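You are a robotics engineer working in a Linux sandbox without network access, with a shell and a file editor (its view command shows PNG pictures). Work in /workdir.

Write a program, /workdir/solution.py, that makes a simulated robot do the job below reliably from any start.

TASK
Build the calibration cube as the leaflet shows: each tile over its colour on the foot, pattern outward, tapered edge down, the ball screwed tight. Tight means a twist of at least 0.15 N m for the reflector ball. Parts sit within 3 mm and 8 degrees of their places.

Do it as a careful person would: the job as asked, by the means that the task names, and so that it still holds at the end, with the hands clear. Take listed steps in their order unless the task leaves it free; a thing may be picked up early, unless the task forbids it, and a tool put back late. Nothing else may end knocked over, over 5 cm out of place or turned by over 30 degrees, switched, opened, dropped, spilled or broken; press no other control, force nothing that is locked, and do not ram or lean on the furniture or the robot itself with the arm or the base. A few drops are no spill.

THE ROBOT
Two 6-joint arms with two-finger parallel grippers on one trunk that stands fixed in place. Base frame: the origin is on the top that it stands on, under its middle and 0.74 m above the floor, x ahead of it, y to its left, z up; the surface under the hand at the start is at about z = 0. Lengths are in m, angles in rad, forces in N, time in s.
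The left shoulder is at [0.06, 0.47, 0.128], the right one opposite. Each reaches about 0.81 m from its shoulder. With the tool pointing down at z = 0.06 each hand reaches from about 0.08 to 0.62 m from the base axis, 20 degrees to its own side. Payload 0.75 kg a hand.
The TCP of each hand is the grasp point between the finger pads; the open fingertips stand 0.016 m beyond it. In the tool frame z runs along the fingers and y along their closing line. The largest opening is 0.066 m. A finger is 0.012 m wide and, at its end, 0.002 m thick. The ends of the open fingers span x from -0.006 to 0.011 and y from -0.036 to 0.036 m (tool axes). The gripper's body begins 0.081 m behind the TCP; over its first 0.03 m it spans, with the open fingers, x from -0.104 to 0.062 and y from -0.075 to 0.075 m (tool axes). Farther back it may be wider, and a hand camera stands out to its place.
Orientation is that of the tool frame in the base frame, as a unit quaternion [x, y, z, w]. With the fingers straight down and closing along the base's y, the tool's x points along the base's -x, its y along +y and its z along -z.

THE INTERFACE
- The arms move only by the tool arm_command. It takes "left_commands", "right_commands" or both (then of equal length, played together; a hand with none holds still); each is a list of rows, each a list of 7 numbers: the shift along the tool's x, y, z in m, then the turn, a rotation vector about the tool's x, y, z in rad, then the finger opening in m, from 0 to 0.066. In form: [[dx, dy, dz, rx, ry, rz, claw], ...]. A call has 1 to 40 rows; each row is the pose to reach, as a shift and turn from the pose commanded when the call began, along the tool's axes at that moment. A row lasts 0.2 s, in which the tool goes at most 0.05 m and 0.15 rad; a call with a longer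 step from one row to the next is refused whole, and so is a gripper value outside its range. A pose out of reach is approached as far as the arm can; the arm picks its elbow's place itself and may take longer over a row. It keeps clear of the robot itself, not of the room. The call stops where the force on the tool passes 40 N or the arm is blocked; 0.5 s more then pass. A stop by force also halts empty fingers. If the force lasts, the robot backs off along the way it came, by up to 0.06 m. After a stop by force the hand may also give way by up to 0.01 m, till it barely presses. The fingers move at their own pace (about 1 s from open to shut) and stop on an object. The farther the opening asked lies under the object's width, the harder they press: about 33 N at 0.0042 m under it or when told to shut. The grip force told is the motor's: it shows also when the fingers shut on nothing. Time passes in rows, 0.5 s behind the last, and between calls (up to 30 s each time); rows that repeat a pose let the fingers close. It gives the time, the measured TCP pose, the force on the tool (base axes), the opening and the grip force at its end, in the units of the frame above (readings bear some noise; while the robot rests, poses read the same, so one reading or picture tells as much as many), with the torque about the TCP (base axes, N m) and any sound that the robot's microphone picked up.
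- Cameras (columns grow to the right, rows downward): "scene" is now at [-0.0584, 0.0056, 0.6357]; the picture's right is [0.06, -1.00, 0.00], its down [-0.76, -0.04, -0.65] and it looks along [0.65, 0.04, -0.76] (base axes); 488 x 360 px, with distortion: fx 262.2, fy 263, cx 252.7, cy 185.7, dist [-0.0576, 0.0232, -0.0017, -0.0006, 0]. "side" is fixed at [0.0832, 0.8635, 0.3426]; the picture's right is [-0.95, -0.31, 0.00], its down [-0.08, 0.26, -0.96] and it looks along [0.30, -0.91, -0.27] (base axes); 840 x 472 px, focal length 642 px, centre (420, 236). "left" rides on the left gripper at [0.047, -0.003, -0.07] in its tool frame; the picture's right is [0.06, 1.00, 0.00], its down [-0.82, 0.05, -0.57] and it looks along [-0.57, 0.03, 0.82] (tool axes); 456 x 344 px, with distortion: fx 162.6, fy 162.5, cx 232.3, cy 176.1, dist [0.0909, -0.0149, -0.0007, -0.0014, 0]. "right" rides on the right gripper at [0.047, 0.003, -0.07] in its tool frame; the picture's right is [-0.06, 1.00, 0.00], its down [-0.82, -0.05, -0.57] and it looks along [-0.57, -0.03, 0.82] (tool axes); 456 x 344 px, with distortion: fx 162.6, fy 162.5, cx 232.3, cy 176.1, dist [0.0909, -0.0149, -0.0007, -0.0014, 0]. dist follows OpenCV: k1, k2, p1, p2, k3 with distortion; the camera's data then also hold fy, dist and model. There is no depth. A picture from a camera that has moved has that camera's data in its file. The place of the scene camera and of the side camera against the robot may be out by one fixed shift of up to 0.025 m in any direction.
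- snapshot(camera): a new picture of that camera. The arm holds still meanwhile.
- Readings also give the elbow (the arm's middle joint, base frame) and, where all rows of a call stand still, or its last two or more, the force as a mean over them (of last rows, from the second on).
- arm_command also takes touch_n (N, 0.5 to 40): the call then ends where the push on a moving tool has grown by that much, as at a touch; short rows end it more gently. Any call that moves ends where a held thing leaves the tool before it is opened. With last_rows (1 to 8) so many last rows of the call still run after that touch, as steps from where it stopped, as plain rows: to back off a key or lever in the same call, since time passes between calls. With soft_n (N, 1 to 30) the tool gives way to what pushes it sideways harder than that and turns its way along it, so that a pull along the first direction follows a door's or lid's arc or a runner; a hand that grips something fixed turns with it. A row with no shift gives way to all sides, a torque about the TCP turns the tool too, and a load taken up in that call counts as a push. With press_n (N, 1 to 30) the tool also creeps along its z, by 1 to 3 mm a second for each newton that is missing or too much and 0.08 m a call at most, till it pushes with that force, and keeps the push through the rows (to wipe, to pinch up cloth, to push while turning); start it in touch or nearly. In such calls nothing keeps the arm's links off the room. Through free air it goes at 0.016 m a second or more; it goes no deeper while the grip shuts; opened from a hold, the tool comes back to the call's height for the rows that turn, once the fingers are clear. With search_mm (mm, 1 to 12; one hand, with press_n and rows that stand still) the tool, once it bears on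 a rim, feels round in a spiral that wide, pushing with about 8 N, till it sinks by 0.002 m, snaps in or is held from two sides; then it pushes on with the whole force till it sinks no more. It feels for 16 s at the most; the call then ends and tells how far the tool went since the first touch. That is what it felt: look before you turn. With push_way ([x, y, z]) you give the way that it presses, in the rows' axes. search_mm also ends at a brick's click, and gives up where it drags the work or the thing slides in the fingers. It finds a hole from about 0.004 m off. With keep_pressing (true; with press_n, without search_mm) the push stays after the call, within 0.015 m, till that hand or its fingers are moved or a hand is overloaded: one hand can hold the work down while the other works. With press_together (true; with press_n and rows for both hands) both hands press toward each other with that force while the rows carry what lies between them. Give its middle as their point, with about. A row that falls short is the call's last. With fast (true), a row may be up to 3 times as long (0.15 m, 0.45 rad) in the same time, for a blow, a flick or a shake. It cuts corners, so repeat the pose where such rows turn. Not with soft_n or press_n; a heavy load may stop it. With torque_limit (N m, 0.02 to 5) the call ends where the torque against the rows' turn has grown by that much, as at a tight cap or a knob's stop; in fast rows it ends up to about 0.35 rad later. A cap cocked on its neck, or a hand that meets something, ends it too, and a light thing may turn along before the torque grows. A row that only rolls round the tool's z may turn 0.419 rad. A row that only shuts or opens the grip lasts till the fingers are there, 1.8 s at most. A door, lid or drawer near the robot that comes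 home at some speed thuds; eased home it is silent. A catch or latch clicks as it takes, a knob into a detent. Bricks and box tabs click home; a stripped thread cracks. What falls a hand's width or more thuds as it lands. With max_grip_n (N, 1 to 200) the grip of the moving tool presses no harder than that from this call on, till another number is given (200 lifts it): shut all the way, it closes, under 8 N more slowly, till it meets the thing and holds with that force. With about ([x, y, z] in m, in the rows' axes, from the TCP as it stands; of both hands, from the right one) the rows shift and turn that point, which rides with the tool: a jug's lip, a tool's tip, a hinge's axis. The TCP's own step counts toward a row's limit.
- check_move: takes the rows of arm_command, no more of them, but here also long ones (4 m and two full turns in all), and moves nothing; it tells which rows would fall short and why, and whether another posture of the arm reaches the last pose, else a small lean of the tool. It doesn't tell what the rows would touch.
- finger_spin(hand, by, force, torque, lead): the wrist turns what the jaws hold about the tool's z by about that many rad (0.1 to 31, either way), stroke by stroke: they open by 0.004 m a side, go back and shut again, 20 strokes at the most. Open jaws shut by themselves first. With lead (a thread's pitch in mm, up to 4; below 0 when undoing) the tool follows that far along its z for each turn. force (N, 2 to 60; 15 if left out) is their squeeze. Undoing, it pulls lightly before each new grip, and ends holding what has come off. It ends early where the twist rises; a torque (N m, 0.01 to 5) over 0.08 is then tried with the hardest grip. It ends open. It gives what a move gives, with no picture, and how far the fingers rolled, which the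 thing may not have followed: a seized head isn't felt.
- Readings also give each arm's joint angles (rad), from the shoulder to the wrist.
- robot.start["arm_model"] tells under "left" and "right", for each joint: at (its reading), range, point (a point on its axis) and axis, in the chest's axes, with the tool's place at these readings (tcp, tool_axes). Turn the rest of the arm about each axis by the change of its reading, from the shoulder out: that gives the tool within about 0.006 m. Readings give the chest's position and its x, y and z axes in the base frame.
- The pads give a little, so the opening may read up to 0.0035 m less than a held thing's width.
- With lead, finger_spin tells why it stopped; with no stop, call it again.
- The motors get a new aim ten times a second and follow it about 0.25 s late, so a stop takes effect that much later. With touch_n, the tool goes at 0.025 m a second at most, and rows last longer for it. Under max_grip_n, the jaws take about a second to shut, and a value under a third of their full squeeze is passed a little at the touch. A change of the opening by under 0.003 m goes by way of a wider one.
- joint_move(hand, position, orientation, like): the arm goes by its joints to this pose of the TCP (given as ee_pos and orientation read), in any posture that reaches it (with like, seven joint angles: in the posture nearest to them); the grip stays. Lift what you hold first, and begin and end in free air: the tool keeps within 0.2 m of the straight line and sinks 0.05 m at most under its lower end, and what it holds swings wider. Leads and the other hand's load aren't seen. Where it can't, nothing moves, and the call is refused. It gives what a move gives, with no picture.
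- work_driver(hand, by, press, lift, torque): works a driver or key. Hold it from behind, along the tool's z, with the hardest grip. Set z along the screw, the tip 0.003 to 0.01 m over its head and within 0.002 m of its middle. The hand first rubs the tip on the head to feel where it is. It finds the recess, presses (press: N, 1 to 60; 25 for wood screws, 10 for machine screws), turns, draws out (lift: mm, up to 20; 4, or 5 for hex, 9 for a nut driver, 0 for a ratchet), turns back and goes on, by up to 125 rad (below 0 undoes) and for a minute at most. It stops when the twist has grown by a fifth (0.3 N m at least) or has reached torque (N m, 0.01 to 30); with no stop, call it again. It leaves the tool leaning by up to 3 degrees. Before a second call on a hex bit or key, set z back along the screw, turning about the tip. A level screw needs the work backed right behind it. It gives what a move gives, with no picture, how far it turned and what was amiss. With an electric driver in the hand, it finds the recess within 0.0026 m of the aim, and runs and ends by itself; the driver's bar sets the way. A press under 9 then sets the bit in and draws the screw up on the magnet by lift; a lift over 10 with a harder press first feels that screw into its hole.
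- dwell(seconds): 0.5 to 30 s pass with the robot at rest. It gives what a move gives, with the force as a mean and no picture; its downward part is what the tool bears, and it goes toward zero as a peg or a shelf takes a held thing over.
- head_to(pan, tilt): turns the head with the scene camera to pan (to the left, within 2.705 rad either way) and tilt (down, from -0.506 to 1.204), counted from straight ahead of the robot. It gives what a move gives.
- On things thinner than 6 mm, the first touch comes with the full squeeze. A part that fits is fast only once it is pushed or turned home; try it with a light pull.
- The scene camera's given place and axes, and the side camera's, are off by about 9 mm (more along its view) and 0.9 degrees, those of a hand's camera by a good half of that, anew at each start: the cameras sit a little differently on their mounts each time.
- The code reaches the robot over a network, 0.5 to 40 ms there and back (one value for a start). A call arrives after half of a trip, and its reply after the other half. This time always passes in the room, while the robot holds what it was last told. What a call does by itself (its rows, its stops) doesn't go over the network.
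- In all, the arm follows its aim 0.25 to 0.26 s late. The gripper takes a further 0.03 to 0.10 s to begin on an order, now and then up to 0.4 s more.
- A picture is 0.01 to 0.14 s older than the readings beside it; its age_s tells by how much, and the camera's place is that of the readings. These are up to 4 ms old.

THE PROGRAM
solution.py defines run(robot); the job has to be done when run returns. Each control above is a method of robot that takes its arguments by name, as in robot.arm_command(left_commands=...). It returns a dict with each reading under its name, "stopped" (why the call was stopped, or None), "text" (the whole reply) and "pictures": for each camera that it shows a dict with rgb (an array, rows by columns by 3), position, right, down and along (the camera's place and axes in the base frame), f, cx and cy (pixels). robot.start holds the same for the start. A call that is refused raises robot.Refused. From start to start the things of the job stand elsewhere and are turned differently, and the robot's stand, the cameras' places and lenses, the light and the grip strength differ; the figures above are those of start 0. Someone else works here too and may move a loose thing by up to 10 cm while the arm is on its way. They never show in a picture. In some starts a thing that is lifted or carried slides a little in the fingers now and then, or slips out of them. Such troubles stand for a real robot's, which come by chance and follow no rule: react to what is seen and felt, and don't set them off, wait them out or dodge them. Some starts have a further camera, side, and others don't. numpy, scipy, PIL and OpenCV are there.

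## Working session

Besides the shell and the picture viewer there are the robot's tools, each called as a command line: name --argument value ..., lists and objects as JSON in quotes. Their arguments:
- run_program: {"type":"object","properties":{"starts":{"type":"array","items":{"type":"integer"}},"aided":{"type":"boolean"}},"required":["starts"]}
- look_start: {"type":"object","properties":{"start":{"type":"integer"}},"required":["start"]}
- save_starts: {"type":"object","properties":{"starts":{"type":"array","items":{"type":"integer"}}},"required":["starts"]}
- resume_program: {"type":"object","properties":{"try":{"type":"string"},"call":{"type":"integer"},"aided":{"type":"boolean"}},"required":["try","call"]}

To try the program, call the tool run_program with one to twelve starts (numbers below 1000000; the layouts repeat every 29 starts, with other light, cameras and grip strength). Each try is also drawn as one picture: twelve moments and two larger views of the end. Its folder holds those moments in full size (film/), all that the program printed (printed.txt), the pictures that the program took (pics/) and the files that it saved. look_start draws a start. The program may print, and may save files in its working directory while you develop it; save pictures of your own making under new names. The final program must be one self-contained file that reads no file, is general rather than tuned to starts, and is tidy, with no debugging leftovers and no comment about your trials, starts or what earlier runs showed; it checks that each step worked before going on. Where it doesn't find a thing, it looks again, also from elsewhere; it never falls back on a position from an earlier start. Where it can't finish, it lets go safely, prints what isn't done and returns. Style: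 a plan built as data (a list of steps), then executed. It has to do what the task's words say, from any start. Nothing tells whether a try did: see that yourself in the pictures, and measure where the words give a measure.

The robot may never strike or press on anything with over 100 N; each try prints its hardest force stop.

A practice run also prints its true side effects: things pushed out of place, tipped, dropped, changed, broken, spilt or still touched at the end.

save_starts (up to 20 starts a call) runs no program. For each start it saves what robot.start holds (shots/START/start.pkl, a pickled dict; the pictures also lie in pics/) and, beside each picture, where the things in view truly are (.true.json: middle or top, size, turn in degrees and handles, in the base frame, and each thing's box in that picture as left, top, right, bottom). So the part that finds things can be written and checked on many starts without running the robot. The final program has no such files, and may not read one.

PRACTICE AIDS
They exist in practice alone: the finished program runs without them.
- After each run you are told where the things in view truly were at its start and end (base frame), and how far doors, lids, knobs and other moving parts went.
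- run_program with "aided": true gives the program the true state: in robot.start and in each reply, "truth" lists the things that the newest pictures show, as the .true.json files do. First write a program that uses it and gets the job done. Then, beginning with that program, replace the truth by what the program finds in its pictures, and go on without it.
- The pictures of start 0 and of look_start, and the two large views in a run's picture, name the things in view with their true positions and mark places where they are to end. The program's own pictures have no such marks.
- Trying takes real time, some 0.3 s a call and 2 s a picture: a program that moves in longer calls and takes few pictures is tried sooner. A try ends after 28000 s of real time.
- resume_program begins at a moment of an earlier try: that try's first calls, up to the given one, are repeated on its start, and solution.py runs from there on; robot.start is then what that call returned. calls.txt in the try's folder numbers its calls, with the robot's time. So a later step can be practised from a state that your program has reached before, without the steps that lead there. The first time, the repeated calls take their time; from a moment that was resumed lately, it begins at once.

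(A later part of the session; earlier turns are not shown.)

View /workdir/runs/023_start5/film.png

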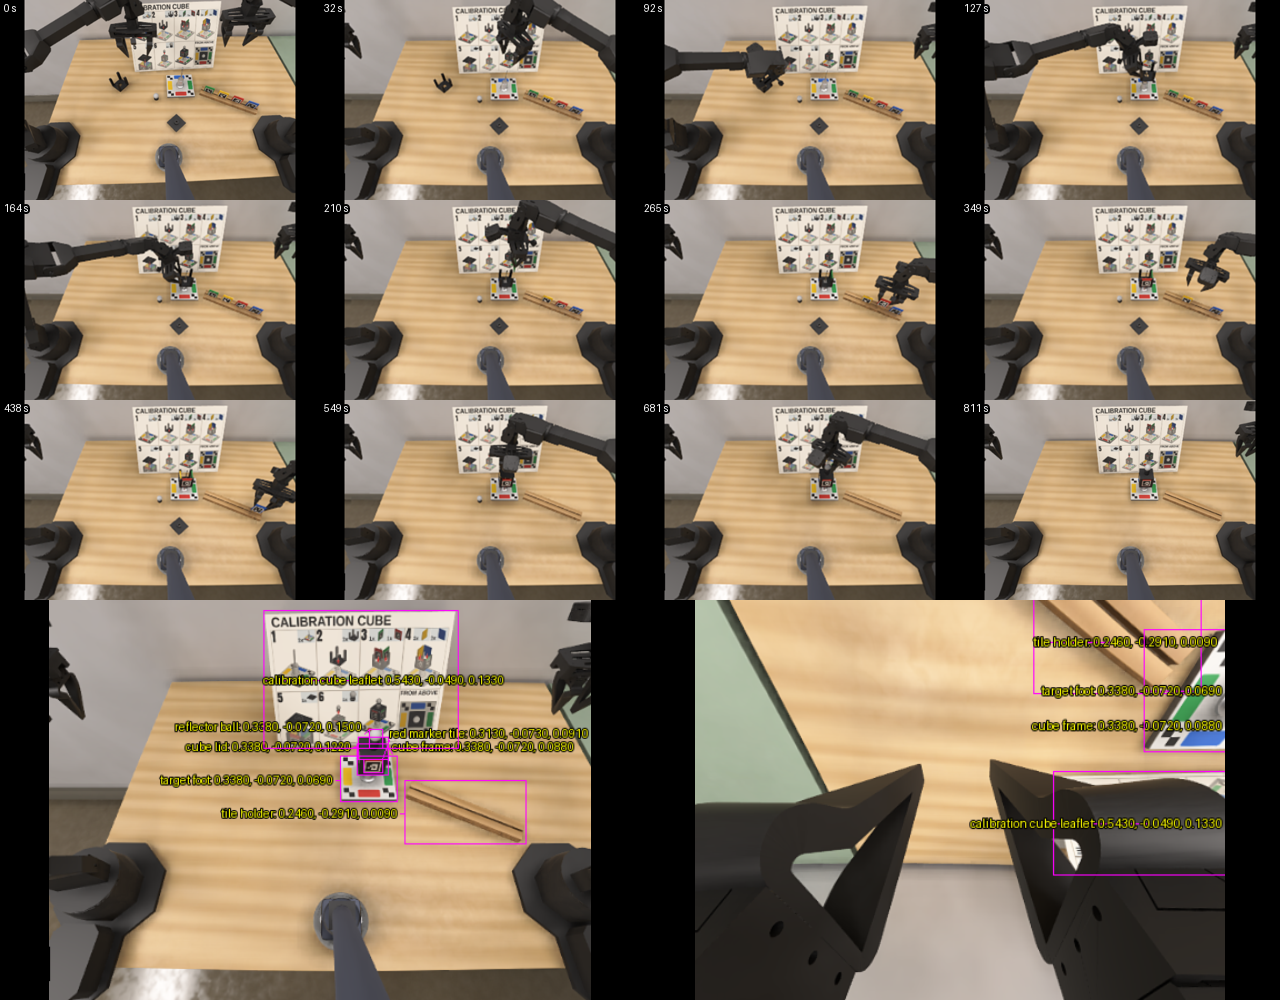

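```bash
cd /workdir; ls; wc -l src/*.py dev/*.py; cat dev/mk.sh; cat dev/dbg.py
```

```text
__pycache__
dev
pics
runs
shots
solution.py
src
src_old
start0
view
    85 src/10_geometry.py
   190 src/20_edges.py
    82 src/25_search.py
   111 src/30_models.py
   236 src/40_arm.py
    61 src/50_parts.py
   197 src/60_world.py
   353 src/70_job.py
    33 src/80_plan.py
    39 dev/base.py
    87 dev/dbg.py
    31 dev/dbg_old.py
    17 dev/e_fric.py
    21 dev/e_fric2.py
    26 dev/e_glide.py
    98 dev/e_ins.py
    12 dev/e_kin.py
     8 dev/e_park.py
   109 dev/e_spin.py
    31 dev/e_survey.py
    33 dev/e_survey2.py
     7 dev/ed.py
    62 dev/fingers.py
    15 dev/fric.py
    15 dev/fric2.py
     5 dev/fric3.py
    22 dev/kin0.py
    14 dev/layouts.py
    21 dev/m_key.py
    17 dev/m_kin.py
    15 dev/m_kin2.py
    12 dev/m_tile.py
    15 dev/plot.py
    17 dev/rect.py
    14 dev/sheet.py
    17 dev/t1.py
     7 dev/t2.py
    16 dev/t_leaf.py
    16 dev/t_like.py
    10 dev/t_paint.py
    31 dev/t_plan.py
    17 dev/t_search.py
    17 dev/t_seat.py
    43 dev/vis.py
  2285 total
#!/bin/bash
# build solution.py from src + debug helpers + an experiment
cd /workdir; cat src/[1-9]*.py dev/dbg.py "$@" > solution.py; python3 -m py_compile solution.py

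import pickle as _pk, time as _time, traceback as _tb
np.set_printoptions(precision=1, suppress=True, linewidth=250)
_S=dict(n=0,calls=0,name='',truth={},clock=0,job=None); _LOG=open('log.txt','w',buffering=1)
def log(*a): print(f"[{_S['calls']:4d} {_S['clock']:5.0f}]",*a,file=_LOG)
def mmdeg(v): return np.r_[v[:3]*1000,np.degrees(v[3:6])]
def pp(T): return None if T is None else mmdeg(as_step(T))
class _Robot:
    def __init__(s,r): s._r=r; s.start=r.start; s.Refused=r.Refused; s.seen(r.start)
    def seen(s,r):
        for t in r.get('truth') or []:
            old=_S['truth'].get(t['name']); _S['truth'][t['name']]=t
            if old is None or norm(np.array(old['centre'])-t['centre'])>.0025 or abs(old['tilt']-t['tilt'])>3: log('      TRUTH',t['name'],t['centre'],'yaw',t['yaw'],'tilt',t['tilt'])
            else: _S['truth'][t['name']]=old
    def __getattr__(s,name):
        def call(**k):
            r=getattr(s._r,name)(**k); _S['calls']+=1; _S['clock']=r.get('clock',_S['clock']); s.seen(r)
            heard=[l for l in r['text'].split('\n') if 'heard' in l or 'sound' in l]
            if r.get('stopped') or heard: log('   !!',name,r.get('stopped'),heard)
            if name=='snapshot':
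                p=dict(r['pictures'][k['camera']]); _S['n']+=1; _S['name']=f"s{_S['n']:03d}"
                cv2.imwrite(_S['name']+'.jpg',np.asarray(p.pop('rgb'))[...,::-1],[cv2.IMWRITE_JPEG_QUALITY,97,cv2.IMWRITE_JPEG_SAMPLING_FACTOR,cv2.IMWRITE_JPEG_SAMPLING_FACTOR_444])
                _pk.dump(dict(pic=p,truth=r.get('truth'),state=_state(_S['job']),camera=k['camera'],calls=_S['calls']),open(_S['name']+'.pkl','wb'))
            return r
        return call
def _state(J):
    A=lambda a:{k:(v.name if k=='held' and v else v) for k,v in vars(a).items() if k not in('robot','reply')}
    names={id(m):n for n,m in dict(TRUNK=TRUNK,ARM_BASE=ARM_BASE,LEAFLET=LEAFLET,HOLDER=HOLDER).items()}
    return dict(arms=[A(a) for a in J.arms],parts={n:dict(pose=p.pose,slot=p.slot,hold=p.hold,built=p.built,seat=p.seat) for n,p in J.parts.items()},foot=J.foot,play=J.play,eye=J.eye,fixtures=[(names[id(m)],T) for m,T in J.fixtures])
def _restore(J,st):
    J.foot,J.play,J.eye=st['foot'],st['play'],st['eye']; J.fixtures=[(globals()[n],T) for n,T in st['fixtures']]
    for n,d in st['parts'].items(): vars(J.parts[n]).update(d)
    for a,d in zip(J.arms,st['arms']): vars(a).update(d); a.held=J.parts.get(d['held'])
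def overlay(pic,scene,count):
    im=(255*(pic.rgb[...,::-1]/255)**0.7).astype(np.uint8)
    for k in range(count):
        P,n,at,ok=trace(pic,scene,k,3)
        uv=pic.project(carry(scene[k][1],P)); m=np.abs((uv*n).sum(1)-at)
        for p,o,e in zip(uv,ok,m):
            cv2.circle(im,tuple(int(round(c*16)) for c in p),14,(0,255,0) if o and e<1.3 else (0,0,255) if not o else (255,0,255),-1,cv2.LINE_AA,4)
    cv2.imwrite('o'+_S['name'][1:]+'.jpg',im,[1,80])
_fit=fit
def fit(views,prior,*a,**k):
    r=_fit(views,prior,*a,**k); overlay(*views(r.x)[-1])
    log('     fit',_S['name'],*[f'{a}/{b}' for a,b in zip(r.agreeing,r.expected)],*[mmdeg(r.x[i:i+6]) for i in range(0,len(r.x)-5,6)])
    return r
def _hook(cls,name,after=None,before=None):
    f=getattr(cls,name)
    def g(s,*a,**k):
        if before: log(name,*before(s,*a,**k))
        try: r=f(s,*a,**k)
        except Trouble as e: log('  TROUBLE in',name,e); raise
        if after: log(' ',name,*after(r,s,*a,**k))
        return r
    setattr(cls,name,g); return f,g
def _F(a): r=a.reply; return ['F',r[a.side+'_wrist_force'],'Mz',r[a.side+'_torque'][2],'w',round(a.width*1000,1)]
_hook(Job,'bring',lambda r,s,arm,spin,h,nudge=(0,0),free=True:[round(h*1000,1),'' if free else 'guided','seen',mmdeg(r),*_F(arm)])
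_hook(Job,'choose',lambda r,s,p,*a:[p.name,round(r[0],1),r[1] and r[1].side,pp(r[2]) if r[1] else '','lean',r[1] and round(tilt_of(r[2]@inv(DOWN))/DEG)])
_hook(Job,'find',lambda r,s,p,*a,**k:[p.name,pp(p.pose)])
_hook(Job,'find_foot',lambda r,s,*a:[r,pp(s.foot)])
_hook(Job,'calibrate',lambda r,s,a:[a.side,'bias',a.bias[:6]/DEG,a.bias[6:]*1000,'foot',pp(s.foot)])
_hook(Job,'settle',lambda r,s,a,T:[mmdeg(as_step(inv(T)@a.tool))])
_hook(Job,'pick',lambda r,s,a,p,g:[p.name,*_F(a)])
_hook(Job,'standing_out',lambda r,s,*a:[r])
_hook(Job,'check',lambda r,s,p:[p.name,'OK'])
_hook(Job,'follow_ball',lambda r,s,a,p:[round(p.seat[2,3]*1000,1),'foot',pp(s.foot)])
_hook(Job,'travel',lambda r,s,a,q:[a.side,np.round(q/DEG)])
_hook(Job,'recover',None,lambda s:[])
_hook(Arm,'roll',lambda r,a,ang,*x,**k:[round(ang,2),'J6',round(a.joints[5],3),'lag',round((a.aim[5]-a.joints[5])*1000),'z',round(a.tool[2,3]*1000,1),*_F(a)])
def _step(k,title,action):
    def go(J,*a):
        log('=====',k,title); _pk.dump(dict(state=_state(J),calls=_S['calls']),open(f'step{k}_{_S["calls"]}.pkl','wb')); return action(J,*a)
    return go
PLAN[:]=[(t,_step(k,t,f),*a) for k,(t,f,*a) in enumerate(PLAN)]
_init=Job.__init__
RESUME=None
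def _new(s,robot):
    _init(s,robot); _S['job']=s
    if RESUME: 
        _restore(s,RESUME)
        for a in s.arms: a.note(robot.start)
Job.__init__=_new
_run=run
def run(robot):
    try: _run(_Robot(robot))
    except Exception: log(_tb.format_exc()); raise
    log('END cpu',_time.process_time())
```

```bash
cd /workdir; cat src/10_geometry.py src/20_edges.py src/25_search.py
```

```text
from dataclasses import dataclass, field
from functools import lru_cache
from itertools import product

import cv2
import numpy as np
from scipy.spatial import ConvexHull
from scipy.spatial.transform import Rotation

MM = 0.001
DEG = np.pi / 180
QUARTER = np.pi / 2
STILL = np.eye(4)


# ---------------------------------------------------------------- poses (4 x 4 matrices)

def pose(place=(0, 0, 0), axes=np.eye(3)):
    T = np.eye(4)
    T[:3, :3], T[:3, 3] = axes, place
    return T


def step(v):
    """The pose of a shift and a rotation vector."""
    return pose(v[:3], cv2.Rodrigues(np.array(v[3:6], float))[0])


def as_step(T):
    return np.r_[T[:3, 3], Rotation.from_matrix(T[:3, :3]).as_rotvec()]


def shift(x=0.0, y=0.0, z=0.0):
    return pose((x, y, z))


def turn(x=0.0, y=0.0, z=0.0):
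    return step((0, 0, 0, x, y, z))


def inv(T):
    return pose(-T[:3, :3].T @ T[:3, 3], T[:3, :3].T)


def carry(T, points):
    return np.asarray(points) @ T[:3, :3].T + T[:3, 3]


def gap(start, end):
    """The shift and the turn, both in the base's axes, from one pose to another."""
    return np.r_[end[:3, 3] - start[:3, 3], cv2.Rodrigues(end[:3, :3] @ start[:3, :3].T)[0].ravel()]


def nudged(T, v):
    """The pose after a shift and a turn on the spot, both in the base's axes."""
    return pose(T[:3, 3] + v[:3], turn(*v[3:6])[:3, :3] @ T[:3, :3])


REVERSED = turn(z=np.pi)


def yaw_of(T):
    return np.arctan2(T[1, 0] - T[0, 1], T[0, 0] + T[1, 1])


def tilt_of(T):
    return np.arccos(np.clip(T[2, 2], -1, 1))


def upright(T):
    """The pose set flat on the table."""
    return shift(*T[:2, 3]) @ turn(z=yaw_of(T))


def wrap(angle, period=2 * np.pi):
    return (angle + period / 2) % period - period / 2


def spread(place, angle):
    """Standard deviations of a step, from mm and degrees (one number or three of each)."""
    return np.r_[np.ones(3) * place * MM, np.ones(3) * angle * DEG]


def norm(v):
    return float(np.linalg.norm(v))


# ---------------------------------------------------------------- pictures and model fitting

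PAINT = {"wood": (200, 170, 118), "white": (195, 197, 197), "black": (45, 45, 47),
         "red": (185, 55, 52), "green": (55, 138, 74), "blue": (56, 88, 168),
         "yellow": (205, 168, 35), "holder": (170, 125, 85), "ball": (150, 160, 175)}


class Picture:
    """A camera's picture, freed of lens distortion and enlarged twice."""

    def __init__(self, data):
        raw = np.asarray(data["rgb"], np.float32)
        lens = np.array([[data["f"], 0, data["cx"]], [0, data.get("fy", data["f"]), data["cy"]], [0, 0, 1]])
        self.f, self.centre = 2 * data["f"], np.array([2 * data["cx"] + 0.5, 2 * data["cy"] + 0.5])
        ideal = np.array([[self.f, 0, self.centre[0]], [0, self.f, self.centre[1]], [0, 0, 1]])
        height, width = raw.shape[:2]
        u, v = cv2.initUndistortRectifyMap(lens, np.array(data.get("dist", np.zeros(5)), float), None, ideal,
                                           (2 * width, 2 * height), cv2.CV_32FC1)
        self.rgb = cv2.remap(raw, u, v, cv2.INTER_CUBIC, borderMode=cv2.BORDER_REPLICATE).clip(0, 255)
        self.valid = (u > 1) & (u < width - 2) & (v > 1) & (v < height - 2)
        axes = np.array([data["right"], data["down"], data["along"]], float).T
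        self.stated = pose(data["position"], Rotation.from_matrix(axes).as_matrix())
        self.wood, self.open = wood_of(self), self.valid.astype(np.float32)

    def project(self, points):
        return self.centre + self.f * points[..., :2] / np.maximum(points[..., 2:], 1e-3)

    def rays(self, pixels):
        flat = (np.asarray(pixels, float) - self.centre) / self.f
        return np.concatenate([flat, np.ones_like(flat[..., :1])], -1)

    def shows(self, pixels):
        u, v = np.round(pixels).astype(int).T
        height, width = self.valid.shape
        return (u >= 0) & (u < width) & (v >= 0) & (v < height) & self.valid[v.clip(0, height - 1), u.clip(0, width - 1)]

    def sample(self, pixels):
        return cv2.remap(self.rgb, pixels.astype(np.float32), None, cv2.INTER_LINEAR, borderMode=cv2.BORDER_REPLICATE)

    def cover(self, model, T):
        """Leaves out of all searching what this model, posed in the camera, hides."""
        for solid in model:
            pixels = self.project(carry(T, solid.corners)).clip(-5000, 5000)
            cv2.fillConvexPoly(self.open, cv2.convexHull(pixels.astype(np.int32)), 0)


class Solid:
    """A convex piece of a model. Without a paint it only hides what lies behind it."""

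    def __init__(self, corners, paint=None, traced=True):
        self.corners, self.paint, self.traced = np.array(corners, float), paint, traced and paint is not None
        planes = ConvexHull(self.corners).equations
        self.planes = planes[np.unique(planes.round(6), axis=0, return_index=True)[1]]
        self.middle = self.corners.mean(0)
        self.radius = np.linalg.norm(self.corners - self.middle, axis=1).max()

    def moved(self, T):
        return Solid(carry(T, self.corners), self.paint, self.traced)


def cast(scene, rays):
    """Depth and colour of the first solid along each ray; a scene lists (model, pose in the camera)."""
    depth = np.full(len(rays), np.inf)
    colour = np.tile(np.array(PAINT["wood"], float), (len(rays), 1))
    length = np.linalg.norm(rays, axis=1)
    for model, T in scene:
        eye, ways = inv(T)[:3, 3], rays @ T[:3, :3]
        for solid in model:
            to = solid.middle - eye
            near = np.flatnonzero(to @ to - (ways @ to / length) ** 2 < solid.radius ** 2)
            if not len(near):
                continue
            slope = ways[near] @ solid.planes[:, :3].T
            at = -(solid.planes[:, :3] @ eye + solid.planes[:, 3]) / np.where(slope == 0, 1e-12, slope)
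            enter, leave = np.where(slope < 0, at, 0).max(1), np.where(slope >= 0, at, np.inf).min(1)
            hit = (enter < leave) & (enter < depth[near])
            depth[near[hit]] = enter[hit]
            colour[near[hit]] = PAINT.get(solid.paint, np.nan)
    return depth, colour


def outline(picture, model, T, spacing):
    """Points along the outlines of a model's solids, with their outward normals in the picture."""
    points, normals, colours = [np.zeros((0, 3))], [np.zeros((0, 2))], [np.zeros((0, 3))]
    for solid in model:
        seen = carry(T, solid.corners)
        if not solid.traced or seen[:, 2].min() < 5 * MM:
            continue
        pixels = picture.project(seen)
        ring = cv2.convexHull(pixels.astype(np.float32), returnPoints=False).ravel()
        for a, b in zip(ring, np.roll(ring, -1)):
            side = pixels[b] - pixels[a]
            length = np.hypot(*side)
            if length < 1.5:
                continue
            count = min(max(int(length / spacing), 1), 200)
            share = (np.arange(count)[:, None] + 0.5) / count
            share = share * seen[a, 2] / (share * seen[a, 2] + (1 - share) * seen[b, 2])
            points.append(solid.corners[a] + share * (solid.corners[b] - solid.corners[a]))
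            normals.append(np.tile([side[1] / length, -side[0] / length], (count, 1)))
            colours.append(np.tile(PAINT[solid.paint], (count, 1)))
    return np.vstack(points), np.vstack(normals), np.vstack(colours)


def trace(picture, scene, index, reach, spacing=4.0):
    """Looks for the visible edges of one model of a scene, up to `reach` pixels from where they should be.

    Gives the model's points, the normals, each edge's place along its normal, and whether it was found.
    """
    model, T = scene[index]
    points, normals, own = outline(picture, model, T, spacing)
    seen = carry(T, points)
    pixels = picture.project(seen)
    keep = picture.shows(pixels - 4 * normals) & picture.shows(pixels + 4 * normals)
    points, normals, own, seen, pixels = (a[keep] for a in (points, normals, own, seen, pixels))
    if not len(points):
        return points, normals, np.zeros(0), np.zeros(0, bool)
    along = normals[:, ::-1] * [1, -1]
    probes = [pixels + a * normals + b * along for a, b in ((-0.3, 0), (-3, 0), (0.6, 0), (3.5, 0), (2, 2.5), (2, -2.5))]
    depth, colour = cast(scene, picture.rays(np.vstack(probes)))
    depth, colour = depth.reshape(6, -1), colour.reshape(6, -1, 3)
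    contrast = colour[2] - own
    keep = ((colour[:2] == own).all((0, 2)) & (colour[3:] == colour[2]).all((0, 2))
            & (depth[2] > seen[:, 2] - 1.5 * MM) & (np.linalg.norm(contrast, axis=1) > 50))
    points, normals, pixels, along, contrast = (a[keep] for a in (points, normals, pixels, along, contrast))
    if not len(points):
        return points, normals, np.zeros(0), np.zeros(0, bool)
    offsets = np.arange(-reach - 3, reach + 4)
    line = pixels[:, None] + offsets[:, None] * normals[:, None]
    profile = sum(picture.sample(line + b * along[:, None]) for b in (-1.5, 0, 1.5)) / 3
    size = np.linalg.norm(contrast, axis=1)
    profile = np.einsum("ijk,ik->ij", profile, contrast / size[:, None])
    rise = profile[:, 4:] + profile[:, 3:-1] - profile[:, 1:-3] - profile[:, :-4]
    offsets, rows = offsets[2:-2], np.arange(len(points))
    peaks = (rise[:, 1:-1] >= rise[:, :-2]) & (rise[:, 1:-1] > rise[:, 2:])
    merit = peaks * np.minimum(rise[:, 1:-1], size[:, None]) / (1 + (offsets[1:-1] / reach) ** 2)
    best = merit.argmax(1) + 1
    before, top, after = rise[rows, best - 1], rise[rows, best], rise[rows, best + 1]
    found = peaks[rows, best - 1] & (top > 0.16 * size)
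    fine = offsets[best] + 0.5 * (after - before) / np.maximum(2 * top - before - after, 1e-6)
    return points, normals, np.einsum("ij,ij->i", pixels, normals) + np.where(found, fine, 0), found


@dataclass
class Fit:
    """The parameters that fit best, and for each fitted model how many of its edge points agree."""
    x: np.ndarray
    error: np.ndarray
    agreeing: list = field(default_factory=list)
    expected: list = field(default_factory=list)
    rms: float = 0.0

    def share(self, k=0):
        return self.agreeing[k] / max(self.expected[k], 1)

    def good(self, k=0, share=0.7, points=25):
        return self.share(k) >= share and self.agreeing[k] >= points


def fit(views, prior, reaches=(14, 7, 3), start=None):
    """Fits parameters x, of standard deviations `prior` about zero, so that models lie on their edges.

    views(x) lists (picture, scene, number of leading models of that scene that are fitted).
    """
    x = np.zeros(len(prior)) if start is None else np.array(start, float)
    prior = np.r_[prior, 0.3]
    x = np.r_[x, 0.0]                   # the last parameter is the blur's spread of bright over dark, in pixels
    for reach in reaches:
        edges = [(v, k, *trace(picture, scene, k, reach, 4.0 if reach < 10 else 6.0))
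                 for v, (picture, scene, count) in enumerate(views(x[:-1])) for k in range(count)]
        found = np.concatenate([edge[5] for edge in edges])

        def misses(x):
            shown = views(x[:-1])
            return np.concatenate([np.einsum("ij,ij->i", shown[v][0].project(carry(shown[v][1][k][1], points)), normals) - at
                                   for v, k, points, normals, at, _ in edges]) + x[-1]

        slopes = np.array([misses(x + d) - misses(x) for d in np.diag(prior * 1e-3)]).T * 1e3
        for scale in np.geomspace(max(reach * 0.7, 1.2), max(reach * 0.2, 0.7), 6):
            miss = misses(x)
            weight = found / (1 + (miss / scale) ** 2) ** 2 / scale ** 2
            certainty = slopes.T @ (slopes * weight[:, None]) + np.eye(len(x))
            x = x - prior * np.linalg.solve(certainty, slopes.T @ (weight * miss) + x / prior)
    miss = misses(x)
    agree = found & (np.abs(miss) < 1.3)
    parts = np.split(agree, np.cumsum([len(edge[5]) for edge in edges])[:-1])
    return Fit(x[:-1], (prior * np.sqrt(np.diag(np.linalg.inv(certainty))))[:-1], [int(p.sum()) for p in parts],
               [len(p) for p in parts], float(np.sqrt(np.mean(miss[agree] ** 2))) if agree.any() else 0.0)


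# ---------------------------------------------------------------- searching a whole picture

TONES = np.array([[1, 0, -1], [0.6, -1.2, 0.6], [0.2, 0.2, 0.2]], np.float32).T


def wood_of(picture):
    """The colour that the table has in this picture."""
    rgb = picture.rgb[::4, ::4][picture.valid[::4, ::4]]
    red, green, blue = rgb.T
    wooden = (red > 70) & (green < red) & (green > 0.7 * red) & (blue < 0.85 * green) & (blue > 0.45 * green)
    return np.median(rgb[wooden], axis=0) if wooden.any() else np.array(PAINT["wood"], np.float32)


def unlikeness(picture, scenes, corners):
    """By how much the hues and shades of each scene differ from the picture's, within the outline of some points."""
    ring = cv2.convexHull(picture.project(corners).clip(0, 1000).astype(np.int32))
    left, top, width, height = cv2.boundingRect(ring)
    pixels = np.stack(np.meshgrid(np.arange(left - 3, left + width + 3), np.arange(top - 3, top + height + 3)), -1)
    inside = cv2.fillConvexPoly(np.zeros(pixels.shape[:2], np.uint8), ring - pixels[0, 0].astype(np.int32), 1) > 0

    def features(rgb):
        light = rgb[inside].sum(1, keepdims=True) + 30
        return np.c_[rgb[inside] / light @ TONES[:, :2], 0.5 * light / light.mean()]

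    seen = features(picture.sample(pixels) / picture.wood * PAINT["wood"])
    drawn = (np.nan_to_num(cast(scene, picture.rays(pixels).reshape(-1, 3))[1], nan=100) for scene in scenes)
    return np.array([norm(features(cv2.GaussianBlur(colour.reshape(*inside.shape, 3), (0, 0), 1.5)) - seen)
                     for colour in drawn]) / np.sqrt(inside.sum())


def match(picture, camera, model, poses, reach):
    """Slides renderings of a model over the table, up to `reach` from each pose; gives (likeness, pose) of each."""
    eye, view, wood = camera[:3, 3], inv(camera), np.array(PAINT["wood"], np.float32)
    corners = np.vstack([solid.corners for solid in model if solid.paint])
    size = np.ptp(corners, axis=0).max()
    cell, anchor = size / 28, carry(poses[0], (corners.min(0) + corners.max(0)) / 2)
    ways = np.array([carry(T, corners) for T in poses]) - eye
    if ways[..., 2].max() > -0.02 or norm(anchor - eye) > 2.6 * (eye[2] - anchor[2]):
        return []
    shadow = eye + ways * (anchor[2] - eye[2]) / ways[..., 2:] - anchor
    half, slide = int(np.abs(shadow).max() / cell) + 4, int(reach / cell) + 1
    ticks = np.arange(-half - slide, half + slide + 1) * cell
    rays = carry(view, anchor + np.stack(np.broadcast_arrays(ticks[:, None], ticks, 0.0), -1))
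    pixels = picture.project(rays)
    shown = cv2.remap(picture.open, pixels.astype(np.float32), None, cv2.INTER_NEAREST)[..., None]
    seen = cv2.GaussianBlur(((picture.sample(pixels) / picture.wood - 1) * wood * shown) @ TONES, (0, 0), 0.8)
    energy = (seen ** 2).sum(2)
    if (energy > 50 ** 2).sum() < 20:
        return []
    rays = rays[slide:-slide, slide:-slide]
    blur = np.hypot(0.8, 1.6 * norm(anchor - eye) / picture.f / cell)
    found = []
    for T in poses:
        colour = cast([(model, view @ T)], (rays / rays[..., 2:]).reshape(-1, 3))[1].reshape(rays.shape).astype(np.float32)
        drawn = np.nan_to_num(colour - wood) @ TONES
        around = cv2.dilate(drawn.any(2).astype(np.float32), np.ones((7, 7))) * ~np.isnan(colour[..., 0])
        drawn = cv2.GaussianBlur(drawn, (0, 0), blur)
        likeness = 2 * cv2.matchTemplate(seen, drawn, cv2.TM_CCORR) / (
            (drawn ** 2).sum() + cv2.matchTemplate(energy, around, cv2.TM_CCORR) + 1)
        x, y = np.unravel_index(likeness.argmax(), likeness.shape)
        found.append((float(likeness[x, y]), shift((x - slide) * cell, (y - slide) * cell) @ T))
    return found


def search(picture, camera, model, rests, period, centre, reach, allowed=lambda T: True):
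    """Where a model lies on the table within `reach` of a place: (likeness, pose), the likeliest first."""
    count = int(reach / (0.125 * camera[2, 3])) + 1
    ticks = (2 * np.arange(count) + 1 - count) * reach / count
    middle = np.mean([solid.middle for solid in model], axis=0)
    found = []
    for x, y, rest in product(ticks + centre[0], ticks + centre[1], rests):
        rest = shift(*-carry(rest, middle)[:2]) @ rest
        poses = [shift(x, y) @ turn(z=yaw) @ rest for yaw in np.arange(0, period - DEG, 18 * DEG)]
        found += sorted(match(picture, camera, model, poses, reach / count), key=lambda f: -f[0])[:2]
    found = sorted((f for f in found if allowed(f[1])), key=lambda f: -f[0])[:5]
    for k, (_, T) in enumerate(found):
        at = shift(*carry(T, middle))
        poses = [at @ turn(z=yaw * DEG) @ inv(at) @ T for yaw in (0, -4, 4, -8, 8, -12, 12)]
        found[k] = max(match(picture, camera, model, poses, 0.012), key=lambda f: f[0], default=(0, T))
    return sorted(found, key=lambda f: -f[0])
```

```bash
cd /workdir; cat src/30_models.py src/40_arm.py
```

```text
# ---------------------------------------------------------------- shapes (sizes in mm)

def box(x, y, z, paint=None, traced=True):
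    return Solid(np.array(list(product(x, y, z))) * MM, paint, traced)


def cylinder(radius, z, paint=None, sides=24):
    around = np.arange(sides) * 2 * np.pi / sides
    return Solid(np.array([(radius * np.cos(a), radius * np.sin(a), c) for a in around for c in z]) * MM, paint)


def joined(*solids, paint=None):
    return Solid(np.vstack([solid.corners for solid in solids]), paint)


COLOURS = ("blue", "yellow", "red", "green")        # anticlockwise round the foot, from its x axis


def foot_model():
    top, ink = 14, (14, 14.02)
    model = [box((-65, 65), (-65, 65), (top - 0.02, top), "white", traced=False),
             box((-64.9, 64.9), (-64.9, 64.9), (0, top - 0.1)), cylinder(20, (top, 19)), cylinder(14, (19, 60)),
             box((-8, 8), (-8, 8), (60, 69)), cylinder(3.3, (69, 139), sides=8)]
    for k, colour in enumerate(COLOURS):
        model.append(box((39, 59.8), (-26, 26), ink, colour).moved(turn(z=k * QUARTER)))
    for x, y, side in product((-46.8, 46.8), (-46.8, 46.8), (-13, 13)):
        model.append(box((x, x + side), (y, y + side), ink, "black"))
    return model


def frame_model():
    post = [((22.1, 29.3), (22.1, 29.3)), ((27.3, 29.3), (18.6, 22.1)), ((18.6, 22.1), (27.3, 29.3)),
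            ((20.7, 22.7), (18.6, 22.1)), ((18.6, 22.1), (20.7, 22.7))]
    quarter = [box(x, y, (6, 56), "black") for x, y in post] + [box((8.4, 29.3), (-29.3, 29.3), (0, 6), "black")]
    return [solid.moved(turn(z=k * QUARTER)) for k in range(4) for solid in quarter]


def lid_model():
    return [box((-29.3, 29.3), (-29.3, 29.3), (4, 9), "black"), box((-19.7, 19.7), (-19.7, 19.7), (0, 4), "black"),
            cylinder(11, (9, 19), "black")]


def ball_model():
    k = np.arange(200) + 0.5
    up, around = 1 - k / 100, k * np.pi * (3 - np.sqrt(5))
    globe = np.c_[np.sqrt(1 - up ** 2) * np.cos(around), np.sqrt(1 - up ** 2) * np.sin(around), up]
    return [Solid((globe * 12.6 + [0, 0, 25.5]) * MM, "ball"),
            joined(cylinder(10.9, (0.4, 11)), cylinder(5, (0, 14)), paint="black")]


def tile_model(colour):
    """A tile standing on its tapered edge, with its pattern toward +x."""
    return [joined(box((-2, 2), (-21.5, 21.5), (2.3, 50)), box((-0.8, 0.8), (-20.4, 20.4), (0, 1)), paint=colour),
            box((2, 2.02), (-18.1, 18.1), (3.4, 39.6), "white"), box((2.02, 2.04), (-14.8, 14.8), (6.7, 36.3), "black"),
            box((2.04, 2.06), (-10.5, 10.5), (11, 32))]


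@lru_cache(maxsize=32)
def finger_model(opening):
    """The ends of the two fingers in the tool frame, with the rest of them as mere cover."""
    ends = np.array([(8.92, -0.1, 16), (-0.89, -0.1, 16), (8.92, 1.68, 16), (-0.89, 1.68, 16)])
    roots = np.array([(15.1, 2.9, -14), (-11.68, 2.9, -14), (15.1, 14.45, -14), (-11.68, 14.45, -14)])
    link = np.array([(x, y, z) for x, z in ((17, -30), (34, -45), (2, -45), (27, -58)) for y in (6, 30)])
    pieces = [(np.r_[ends, roots], "black"), (np.r_[roots + [0, 0, 0.1], ends + 2.2 * (roots - ends)], None), (link, None)]
    return [Solid((corners * MM + [0, opening / 2, 0]) * [1, side, 1], paint) for side in (-1, 1) for corners, paint in pieces]


FOOT, FRAME, LID, BALL = foot_model(), frame_model(), lid_model(), ball_model()
TILES = {colour: tile_model(colour) for colour in COLOURS}
PITCH = 0.066                           # from one slot of the tiles' holder to the next
HOLDER = [box((side * 2.3, side * 22), (-36, 36), (-6, 12), "holder", traced=False) for side in (-1, 1)]   # round one tile
LEAFLET = [joined(box((0, 30), (-210, 210), (0, 0.1)), box((26, 30), (-210, 210), (49.9, 50)), paint="white"),
           joined(box((26, 193), (-209, 209), (0, 50)), box((137, 140), (-210, 210), (264, 265)))]
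PALM = [box((-104, 65), (-78, 78), (-160, -81)), box((25, 72), (-25, 25), (-95, -50)), cylinder(50, (-250, -160), sides=8)]
TRUNK = [cylinder(58, (0, 50), sides=12), cylinder(42, (50, 130), sides=12),
         joined(cylinder(32, (110, 120), sides=8), cylinder(28, (400, 410), sides=8).moved(shift(-0.12)))]
ARM_BASE = [cylinder(115, (0, 22), sides=12), cylinder(80, (22, 170), sides=12)]


# ---------------------------------------------------------------- room between things

def skin(model, spacing=0.01):
    """Points all over the surface of a model."""
    points = []
    for solid in model:
        for a, b, c in solid.corners[ConvexHull(solid.corners).simplices]:
            n = int(max(norm(b - a), norm(c - b), norm(a - c)) / spacing) + 1
            points += [a + (i * (b - a) + j * (c - a)) / n for i in range(n + 1) for j in range(n + 1 - i)]
    points = np.array(points)
    return points[np.unique((points / spacing * 2).round(), axis=0, return_index=True)[1]]


@lru_cache(maxsize=8)
def hand_skin(opening):
    fingers = finger_model(opening)
    return np.vstack([skin(PALM, 0.02), skin(fingers), *(solid.corners for solid in fingers)])


def clearances(points, scene, enough=0.03):
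    """How near the points come to each model of a scene, and to the table; `enough` at the most."""
    found = []
    for model, T in scene:
        local, least = carry(inv(T), points), enough
        corners = np.vstack([solid.corners for solid in model])
        local = local[((local > corners.min(0) - enough) & (local < corners.max(0) + enough)).all(1)]
        for solid in model if len(local) else ():
            least = min(least, (local @ solid.planes[:, :3].T + solid.planes[:, 3]).max(1).min())
        found.append(least)
    return np.array([*found, min(points[:, 2].min(), enough)])


# ---------------------------------------------------------------- the arms

DOWN = turn(y=np.pi)                    # fingers straight down, camera on the robot's side
WIDE = 0.066
PAD = shift(0.004, 0, 0.014)            # where the fingertips pinch, in the tool frame
MOUNT = {"left": step(np.r_[np.array([48, -2.7, -70]) * MM, np.array([-28.08, -26.46, 83.6]) * DEG]),
         "right": step(np.r_[np.array([48, 2.7, -70]) * MM, np.array([-26.88, -28.55, 90.18]) * DEG])}
DEAD_BAND = np.array([3.5, 14, -8, 3, 3, 3]) * 1e-3       # of each joint, from its friction (rad)
SHAKE = (2, 1.3, 2.2, 2, 2, 2), (0.32, 0.8, 1.2, 0.8, 0.8, 0.8)    # a glide's first and last shake, in dead bands
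JOINTS = [0, 1, 3, 4, 5, 6]
FOLDED = np.array([-0.18, -0.28, 1.83, 0, 1.6, -0.18])      # the left arm's posture out of the way
WRIST = (0, 0, -0.2)


class Trouble(Exception):
    """A step did not work."""


class Arm:
    """One arm with its gripper and camera. It learns from its pictures how far its readings are out."""

    def __init__(self, robot, side):
        self.robot, self.side = robot, side
        model = robot.start["arm_model"][side]
        chest = pose(robot.start["chest position"], np.array(robot.start["chest axes"]).T)
        self.zero, self.limits = np.array(model["at"])[JOINTS], np.array(model["range"])[JOINTS]
        self.points = carry(chest, model["point"])[JOINTS]
        self.axes = np.array(model["axis"])[JOINTS] @ chest[:3, :3].T
        self.axes /= np.linalg.norm(self.axes, axis=1)[:, None]
        self.home = chest @ pose(model["tcp"], Rotation.from_matrix(np.array(model["tool_axes"]).T).as_matrix())
        self.shoulder = self.points[1]
        self.mount = MOUNT[side]
        self.bias = np.zeros(9)         # an offset of each joint, then a shift of the whole arm
        self.doubt = np.diag(np.r_[np.array([0.7, 0.7, 0.7, 2.5, 2.5, 3]) * DEG, np.array([8, 8, 4]) * MM] ** 2)
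        self.opening, self.held, self.calibrated = WIDE, None, False
        self.parked = FOLDED * [np.sign(self.shoulder[1]), 1, 1, 1, 1, np.sign(self.shoulder[1])]
        self.note(robot.start)
        self.aim, self.slack = self.joints, 6.0

    def forward(self, joints):
        """The tool's pose as the motors read it, and its Jacobian."""
        T, points, axes = np.eye(4), [], []
        for point, axis, angle in zip(self.points, self.axes, joints - self.zero):
            points.append(T[:3, :3] @ point + T[:3, 3])
            axes.append(T[:3, :3] @ axis)
            spin = cv2.Rodrigues(axis * angle)[0]
            T = T @ pose(point - spin @ point, spin)
        T = T @ self.home
        return T, np.vstack([np.cross(axes, T[:3, 3] - points).T, np.transpose(axes)])

    def tool_at(self, joints):
        return shift(*self.bias[6:]) @ self.forward(joints + self.bias[:6])[0]

    @property
    def tool(self):
        return self.tool_at(self.joints)

    @property
    def camera(self):
        return self.tool @ self.mount

    @property
    def is_parked(self):
        return norm(self.aim - self.parked) < 0.01

    def learn(self, tool):
        """Takes in a sighting of the tool's true pose (a Kalman filter)."""
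        self.doubt = self.doubt + np.diag(np.r_[np.full(6, 0.03 * DEG), np.full(3, 0.4 * MM)] ** 2)
        slopes = np.c_[self.forward(self.joints + self.bias[:6])[1], np.eye(6)[:, :3]]
        gain = self.doubt @ slopes.T @ np.linalg.inv(slopes @ self.doubt @ slopes.T + np.diag(spread(0.25, 0.12) ** 2))
        self.bias = self.bias + gain @ gap(self.tool, tool)
        self.doubt = self.doubt - gain @ slopes @ self.doubt

    def solve(self, read, joints):
        """Joint angles near the given ones at which the motors read this pose, or None."""
        for _ in range(25):
            T, jacobian = self.forward(joints)
            miss = gap(T, read)
            if norm(miss) < 1e-6:
                return joints
            change = np.linalg.solve(jacobian.T @ jacobian + 1e-6 * np.eye(6), jacobian.T @ miss)
            joints = joints + change / max(1, 2 * np.abs(change).max())
        return None

    def posture(self, tool, near=None):
        """Elbow-up joint angles that truly give this tool pose, or None."""
        tool = shift(*-self.bias[6:]) @ tool
        wrist = carry(tool, WRIST) - self.shoulder
        if not 0.15 < norm(wrist) < 0.608:
            return None
        if near is None:
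            was = carry(self.home, WRIST) - self.shoulder
            swing = wrap(np.arctan2(wrist[1], wrist[0]) - np.arctan2(was[1], was[0])) * np.sign(self.axes[0, 2])
            seed = np.array([self.zero[0] + swing, 0.2, 1.4, 0, 1.5, 0])
            seed[5] = as_step(inv(self.forward(seed)[0]) @ tool)[3:] @ self.home[:3, :3].T @ self.axes[5]
        joints = self.solve(tool, seed if near is None else near + self.bias[:6])
        if joints is None:
            return None
        joints = joints - self.bias[:6]
        if near is None:
            joints[5] = wrap(joints[5])
        inside = (joints > self.limits[:, 0] + 0.02) & (joints < self.limits[:, 1] - 0.02)
        return joints if inside.all() and abs(joints[3]) < 1.9 and joints[4] > 0.15 else None

    def line(self, joints, target):
        """Postures along a straight line of the tool, or None."""
        start = self.tool_at(joints)
        way = gap(start, target)
        count = int(max(norm(way[:3]) / 0.02, norm(way[3:]) / 0.2)) + 1
        path = []
        for part in np.outer(np.arange(1, count + 1) / count, way):
            joints = self.posture(nudged(start, part), joints)
            if joints is None:
                return None
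            path.append(joints)
        return path

    def strain(self, joints):
        """How near a posture is to the arm's limits: 0 if it is far from them."""
        stretch = norm(carry(self.forward(joints)[0], WRIST) - self.shoulder)
        over = [(stretch - 0.55) / 0.022, (0.22 - stretch) / 0.03, (abs(joints[5]) - 2.3) / 0.25, (abs(joints[3]) - 1.2) / 0.3,
                (0.6 - joints[4]) / 0.2, (joints[4] - 1.9) / 0.12]
        return float((np.maximum(over, 0) ** 2).sum())

    def ways_out(self, joints):
        """Ever safer ways to leave a posture: at once, upward, and upward and then folded."""
        tool = self.tool_at(joints)
        inward = (self.shoulder - tool[:3, 3])[:2] / norm((self.shoulder - tool[:3, 3])[:2])
        raised = (self.posture(shift(*inward * pull, max(0.23 - tool[2, 3], 0.02)) @ tool, joints) for pull in (0, 0.03, 0.06, 0.1))
        up = [posture for posture in raised if posture is not None][:1]
        return [[], up, [*up, np.r_[joints[0], FOLDED[1:5], joints[5]]]]

    def shape(self, joints):
        """Points on the hand and on what it holds."""
        points = hand_skin(self.held.width if self.held else self.opening)
        if self.held:
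            points = np.vstack([points, carry(self.held.hold, self.held.skin)])
        return carry(self.tool_at(joints), points)

    def note(self, reply):
        side = self.side
        read = pose(reply[side + "_ee_pos"], Rotation.from_quat(reply[side + "_orientation"]).as_matrix())
        joints = np.array(reply[side + "_joint angles"])[JOINTS]
        solved = self.solve(read, joints)
        self.joints = joints if solved is None else solved
        self.width, self.reply = reply[side + "_width"], reply

    def command(self, rows, aim, **options):
        """One call of the arm that is to end at this aim; tells why it stopped, if it did."""
        rows = [[*map(float, row), self.opening] for row in rows]
        self.note(self.robot.arm_command(**{self.side + "_commands": rows}, **options))
        if self.reply["stopped"]:
            self.aim, self.slack = self.joints, 6.0
        else:
            self.aim, self.slack = aim, min(self.slack + 0.05 + (np.abs(aim - self.aim)[:5].max() / 0.15) ** 2, 6.0)
        if self.held and self.width < self.held.width - 0.008:
            raise Trouble(f"the {self.held.name} slipped out of the fingers")
        return self.reply["stopped"]

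    def send(self, path, **options):
        """Runs the aim through these postures, one a row."""
        for first in range(0, len(path), 40):
            part, origin = path[first:first + 40], inv(self.forward(self.aim)[0])
            stopped = self.command([as_step(origin @ self.forward(joints)[0]) for joints in part], part[-1], **options)
            if stopped:
                raise Trouble(f"the {self.side} arm was {stopped}")

    def roll(self, angle, pace=0.4, rest=0, **options):
        """Turns the tool about its own axis by less than half a turn, and then keeps still for some rows."""
        count = int(abs(angle) / pace) + 1
        rows = [(0, 0, 0, 0, 0, angle * min(k / count, 1)) for k in range(1, count + rest + 1)]
        return self.command(rows, self.aim + np.eye(6)[5] * angle * np.sign(self.axes[5] @ self.home[:3, 2]), **options)

    def follow(self, postures, pace=0.03, **options):
        """Moves through the postures, by at most `pace` a row."""
        path = []
        for start, end in zip([self.aim, *postures], postures):
            speed = self.forward((start + end) / 2)[1] @ (end - start)
            count = int(max(norm(speed[:3]) / pace, norm(speed[3:]) / 0.11, np.abs(end - start).max() / 0.11)) + 1
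            path += list(np.linspace(start, end, count + 1)[1:])
        self.send(path, **options)

    def way_to(self, target, start=None):
        path = self.line(self.aim if start is None else start, target)
        if path is None:
            raise Trouble(f"the {self.side} arm cannot reach {target[:3, 3].round(3)}")
        return path

    def go(self, target, **options):
        """Moves the tool along a straight line."""
        self.follow(self.way_to(target), **options)

    def glide(self, target, free=True):
        """Moves a short way precisely: a fading shake of the aim keeps the joints from sticking.

        In free air it always comes from above, so that friction acts the same way each time. What is then
        left between the aim and the joints is sag, and the aim is corrected for it.
        """
        start, rise = self.aim, []
        if free and self.tool_at(self.aim)[2, 3] < target[2, 3] + 0.006:
            rise = self.way_to(shift(z=0.014) @ target)
            start, rise = self.way_to(shift(z=0.01) @ target, rise[-1])[-1], rise + 2 * rise[-1:]
        postures = np.array([start, *self.way_to(target, start)])
        count = max(12, 5 * len(postures) - 5)
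        shares = np.r_[np.arange(1, count + 1) / count, np.ones(4)] * (len(postures) - 1)
        path = np.transpose([np.interp(shares, range(len(postures)), joint) for joint in postures.T])
        path += np.linspace(*SHAKE, len(path)) * DEAD_BAND * (-1) ** np.arange(len(path))[::-1, None]
        self.send([*rise, *path, postures[-1]])
        if free:
            self.slack = self.slack / (self.slack + 1)
            self.aim = self.aim + self.slack * (self.joints - self.aim)

    def grip(self, opening, **options):
        self.opening = float(np.clip(opening, 0, WIDE))
        self.send([self.aim], **options)

    def look(self):
        picture = Picture(self.robot.snapshot(camera=self.side)["pictures"][self.side])
        picture.cover(*self.fingers())
        if self.held:
            picture.cover(self.held.model, inv(self.mount) @ self.held.hold)
        return picture

    def fingers(self):
        """The fingers as the hand's camera sees them."""
        return finger_model(round(self.width, 4)), inv(self.mount)

    def find_mount(self, pictures):
        """Finds where the camera sits on the hand from how it sees the open fingers."""
        fingers, mount = self.fingers()[0], MOUNT[self.side]
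        result = fit(lambda x: [(picture, [(fingers, inv(mount @ step(x)))], 1) for picture in pictures],
                     spread((4, 4, 6), 0.5), (40, 25, 14, 7, 3))
        if sum(result.agreeing) > 0.6 * sum(result.expected):
            self.mount = mount @ step(result.x)
```

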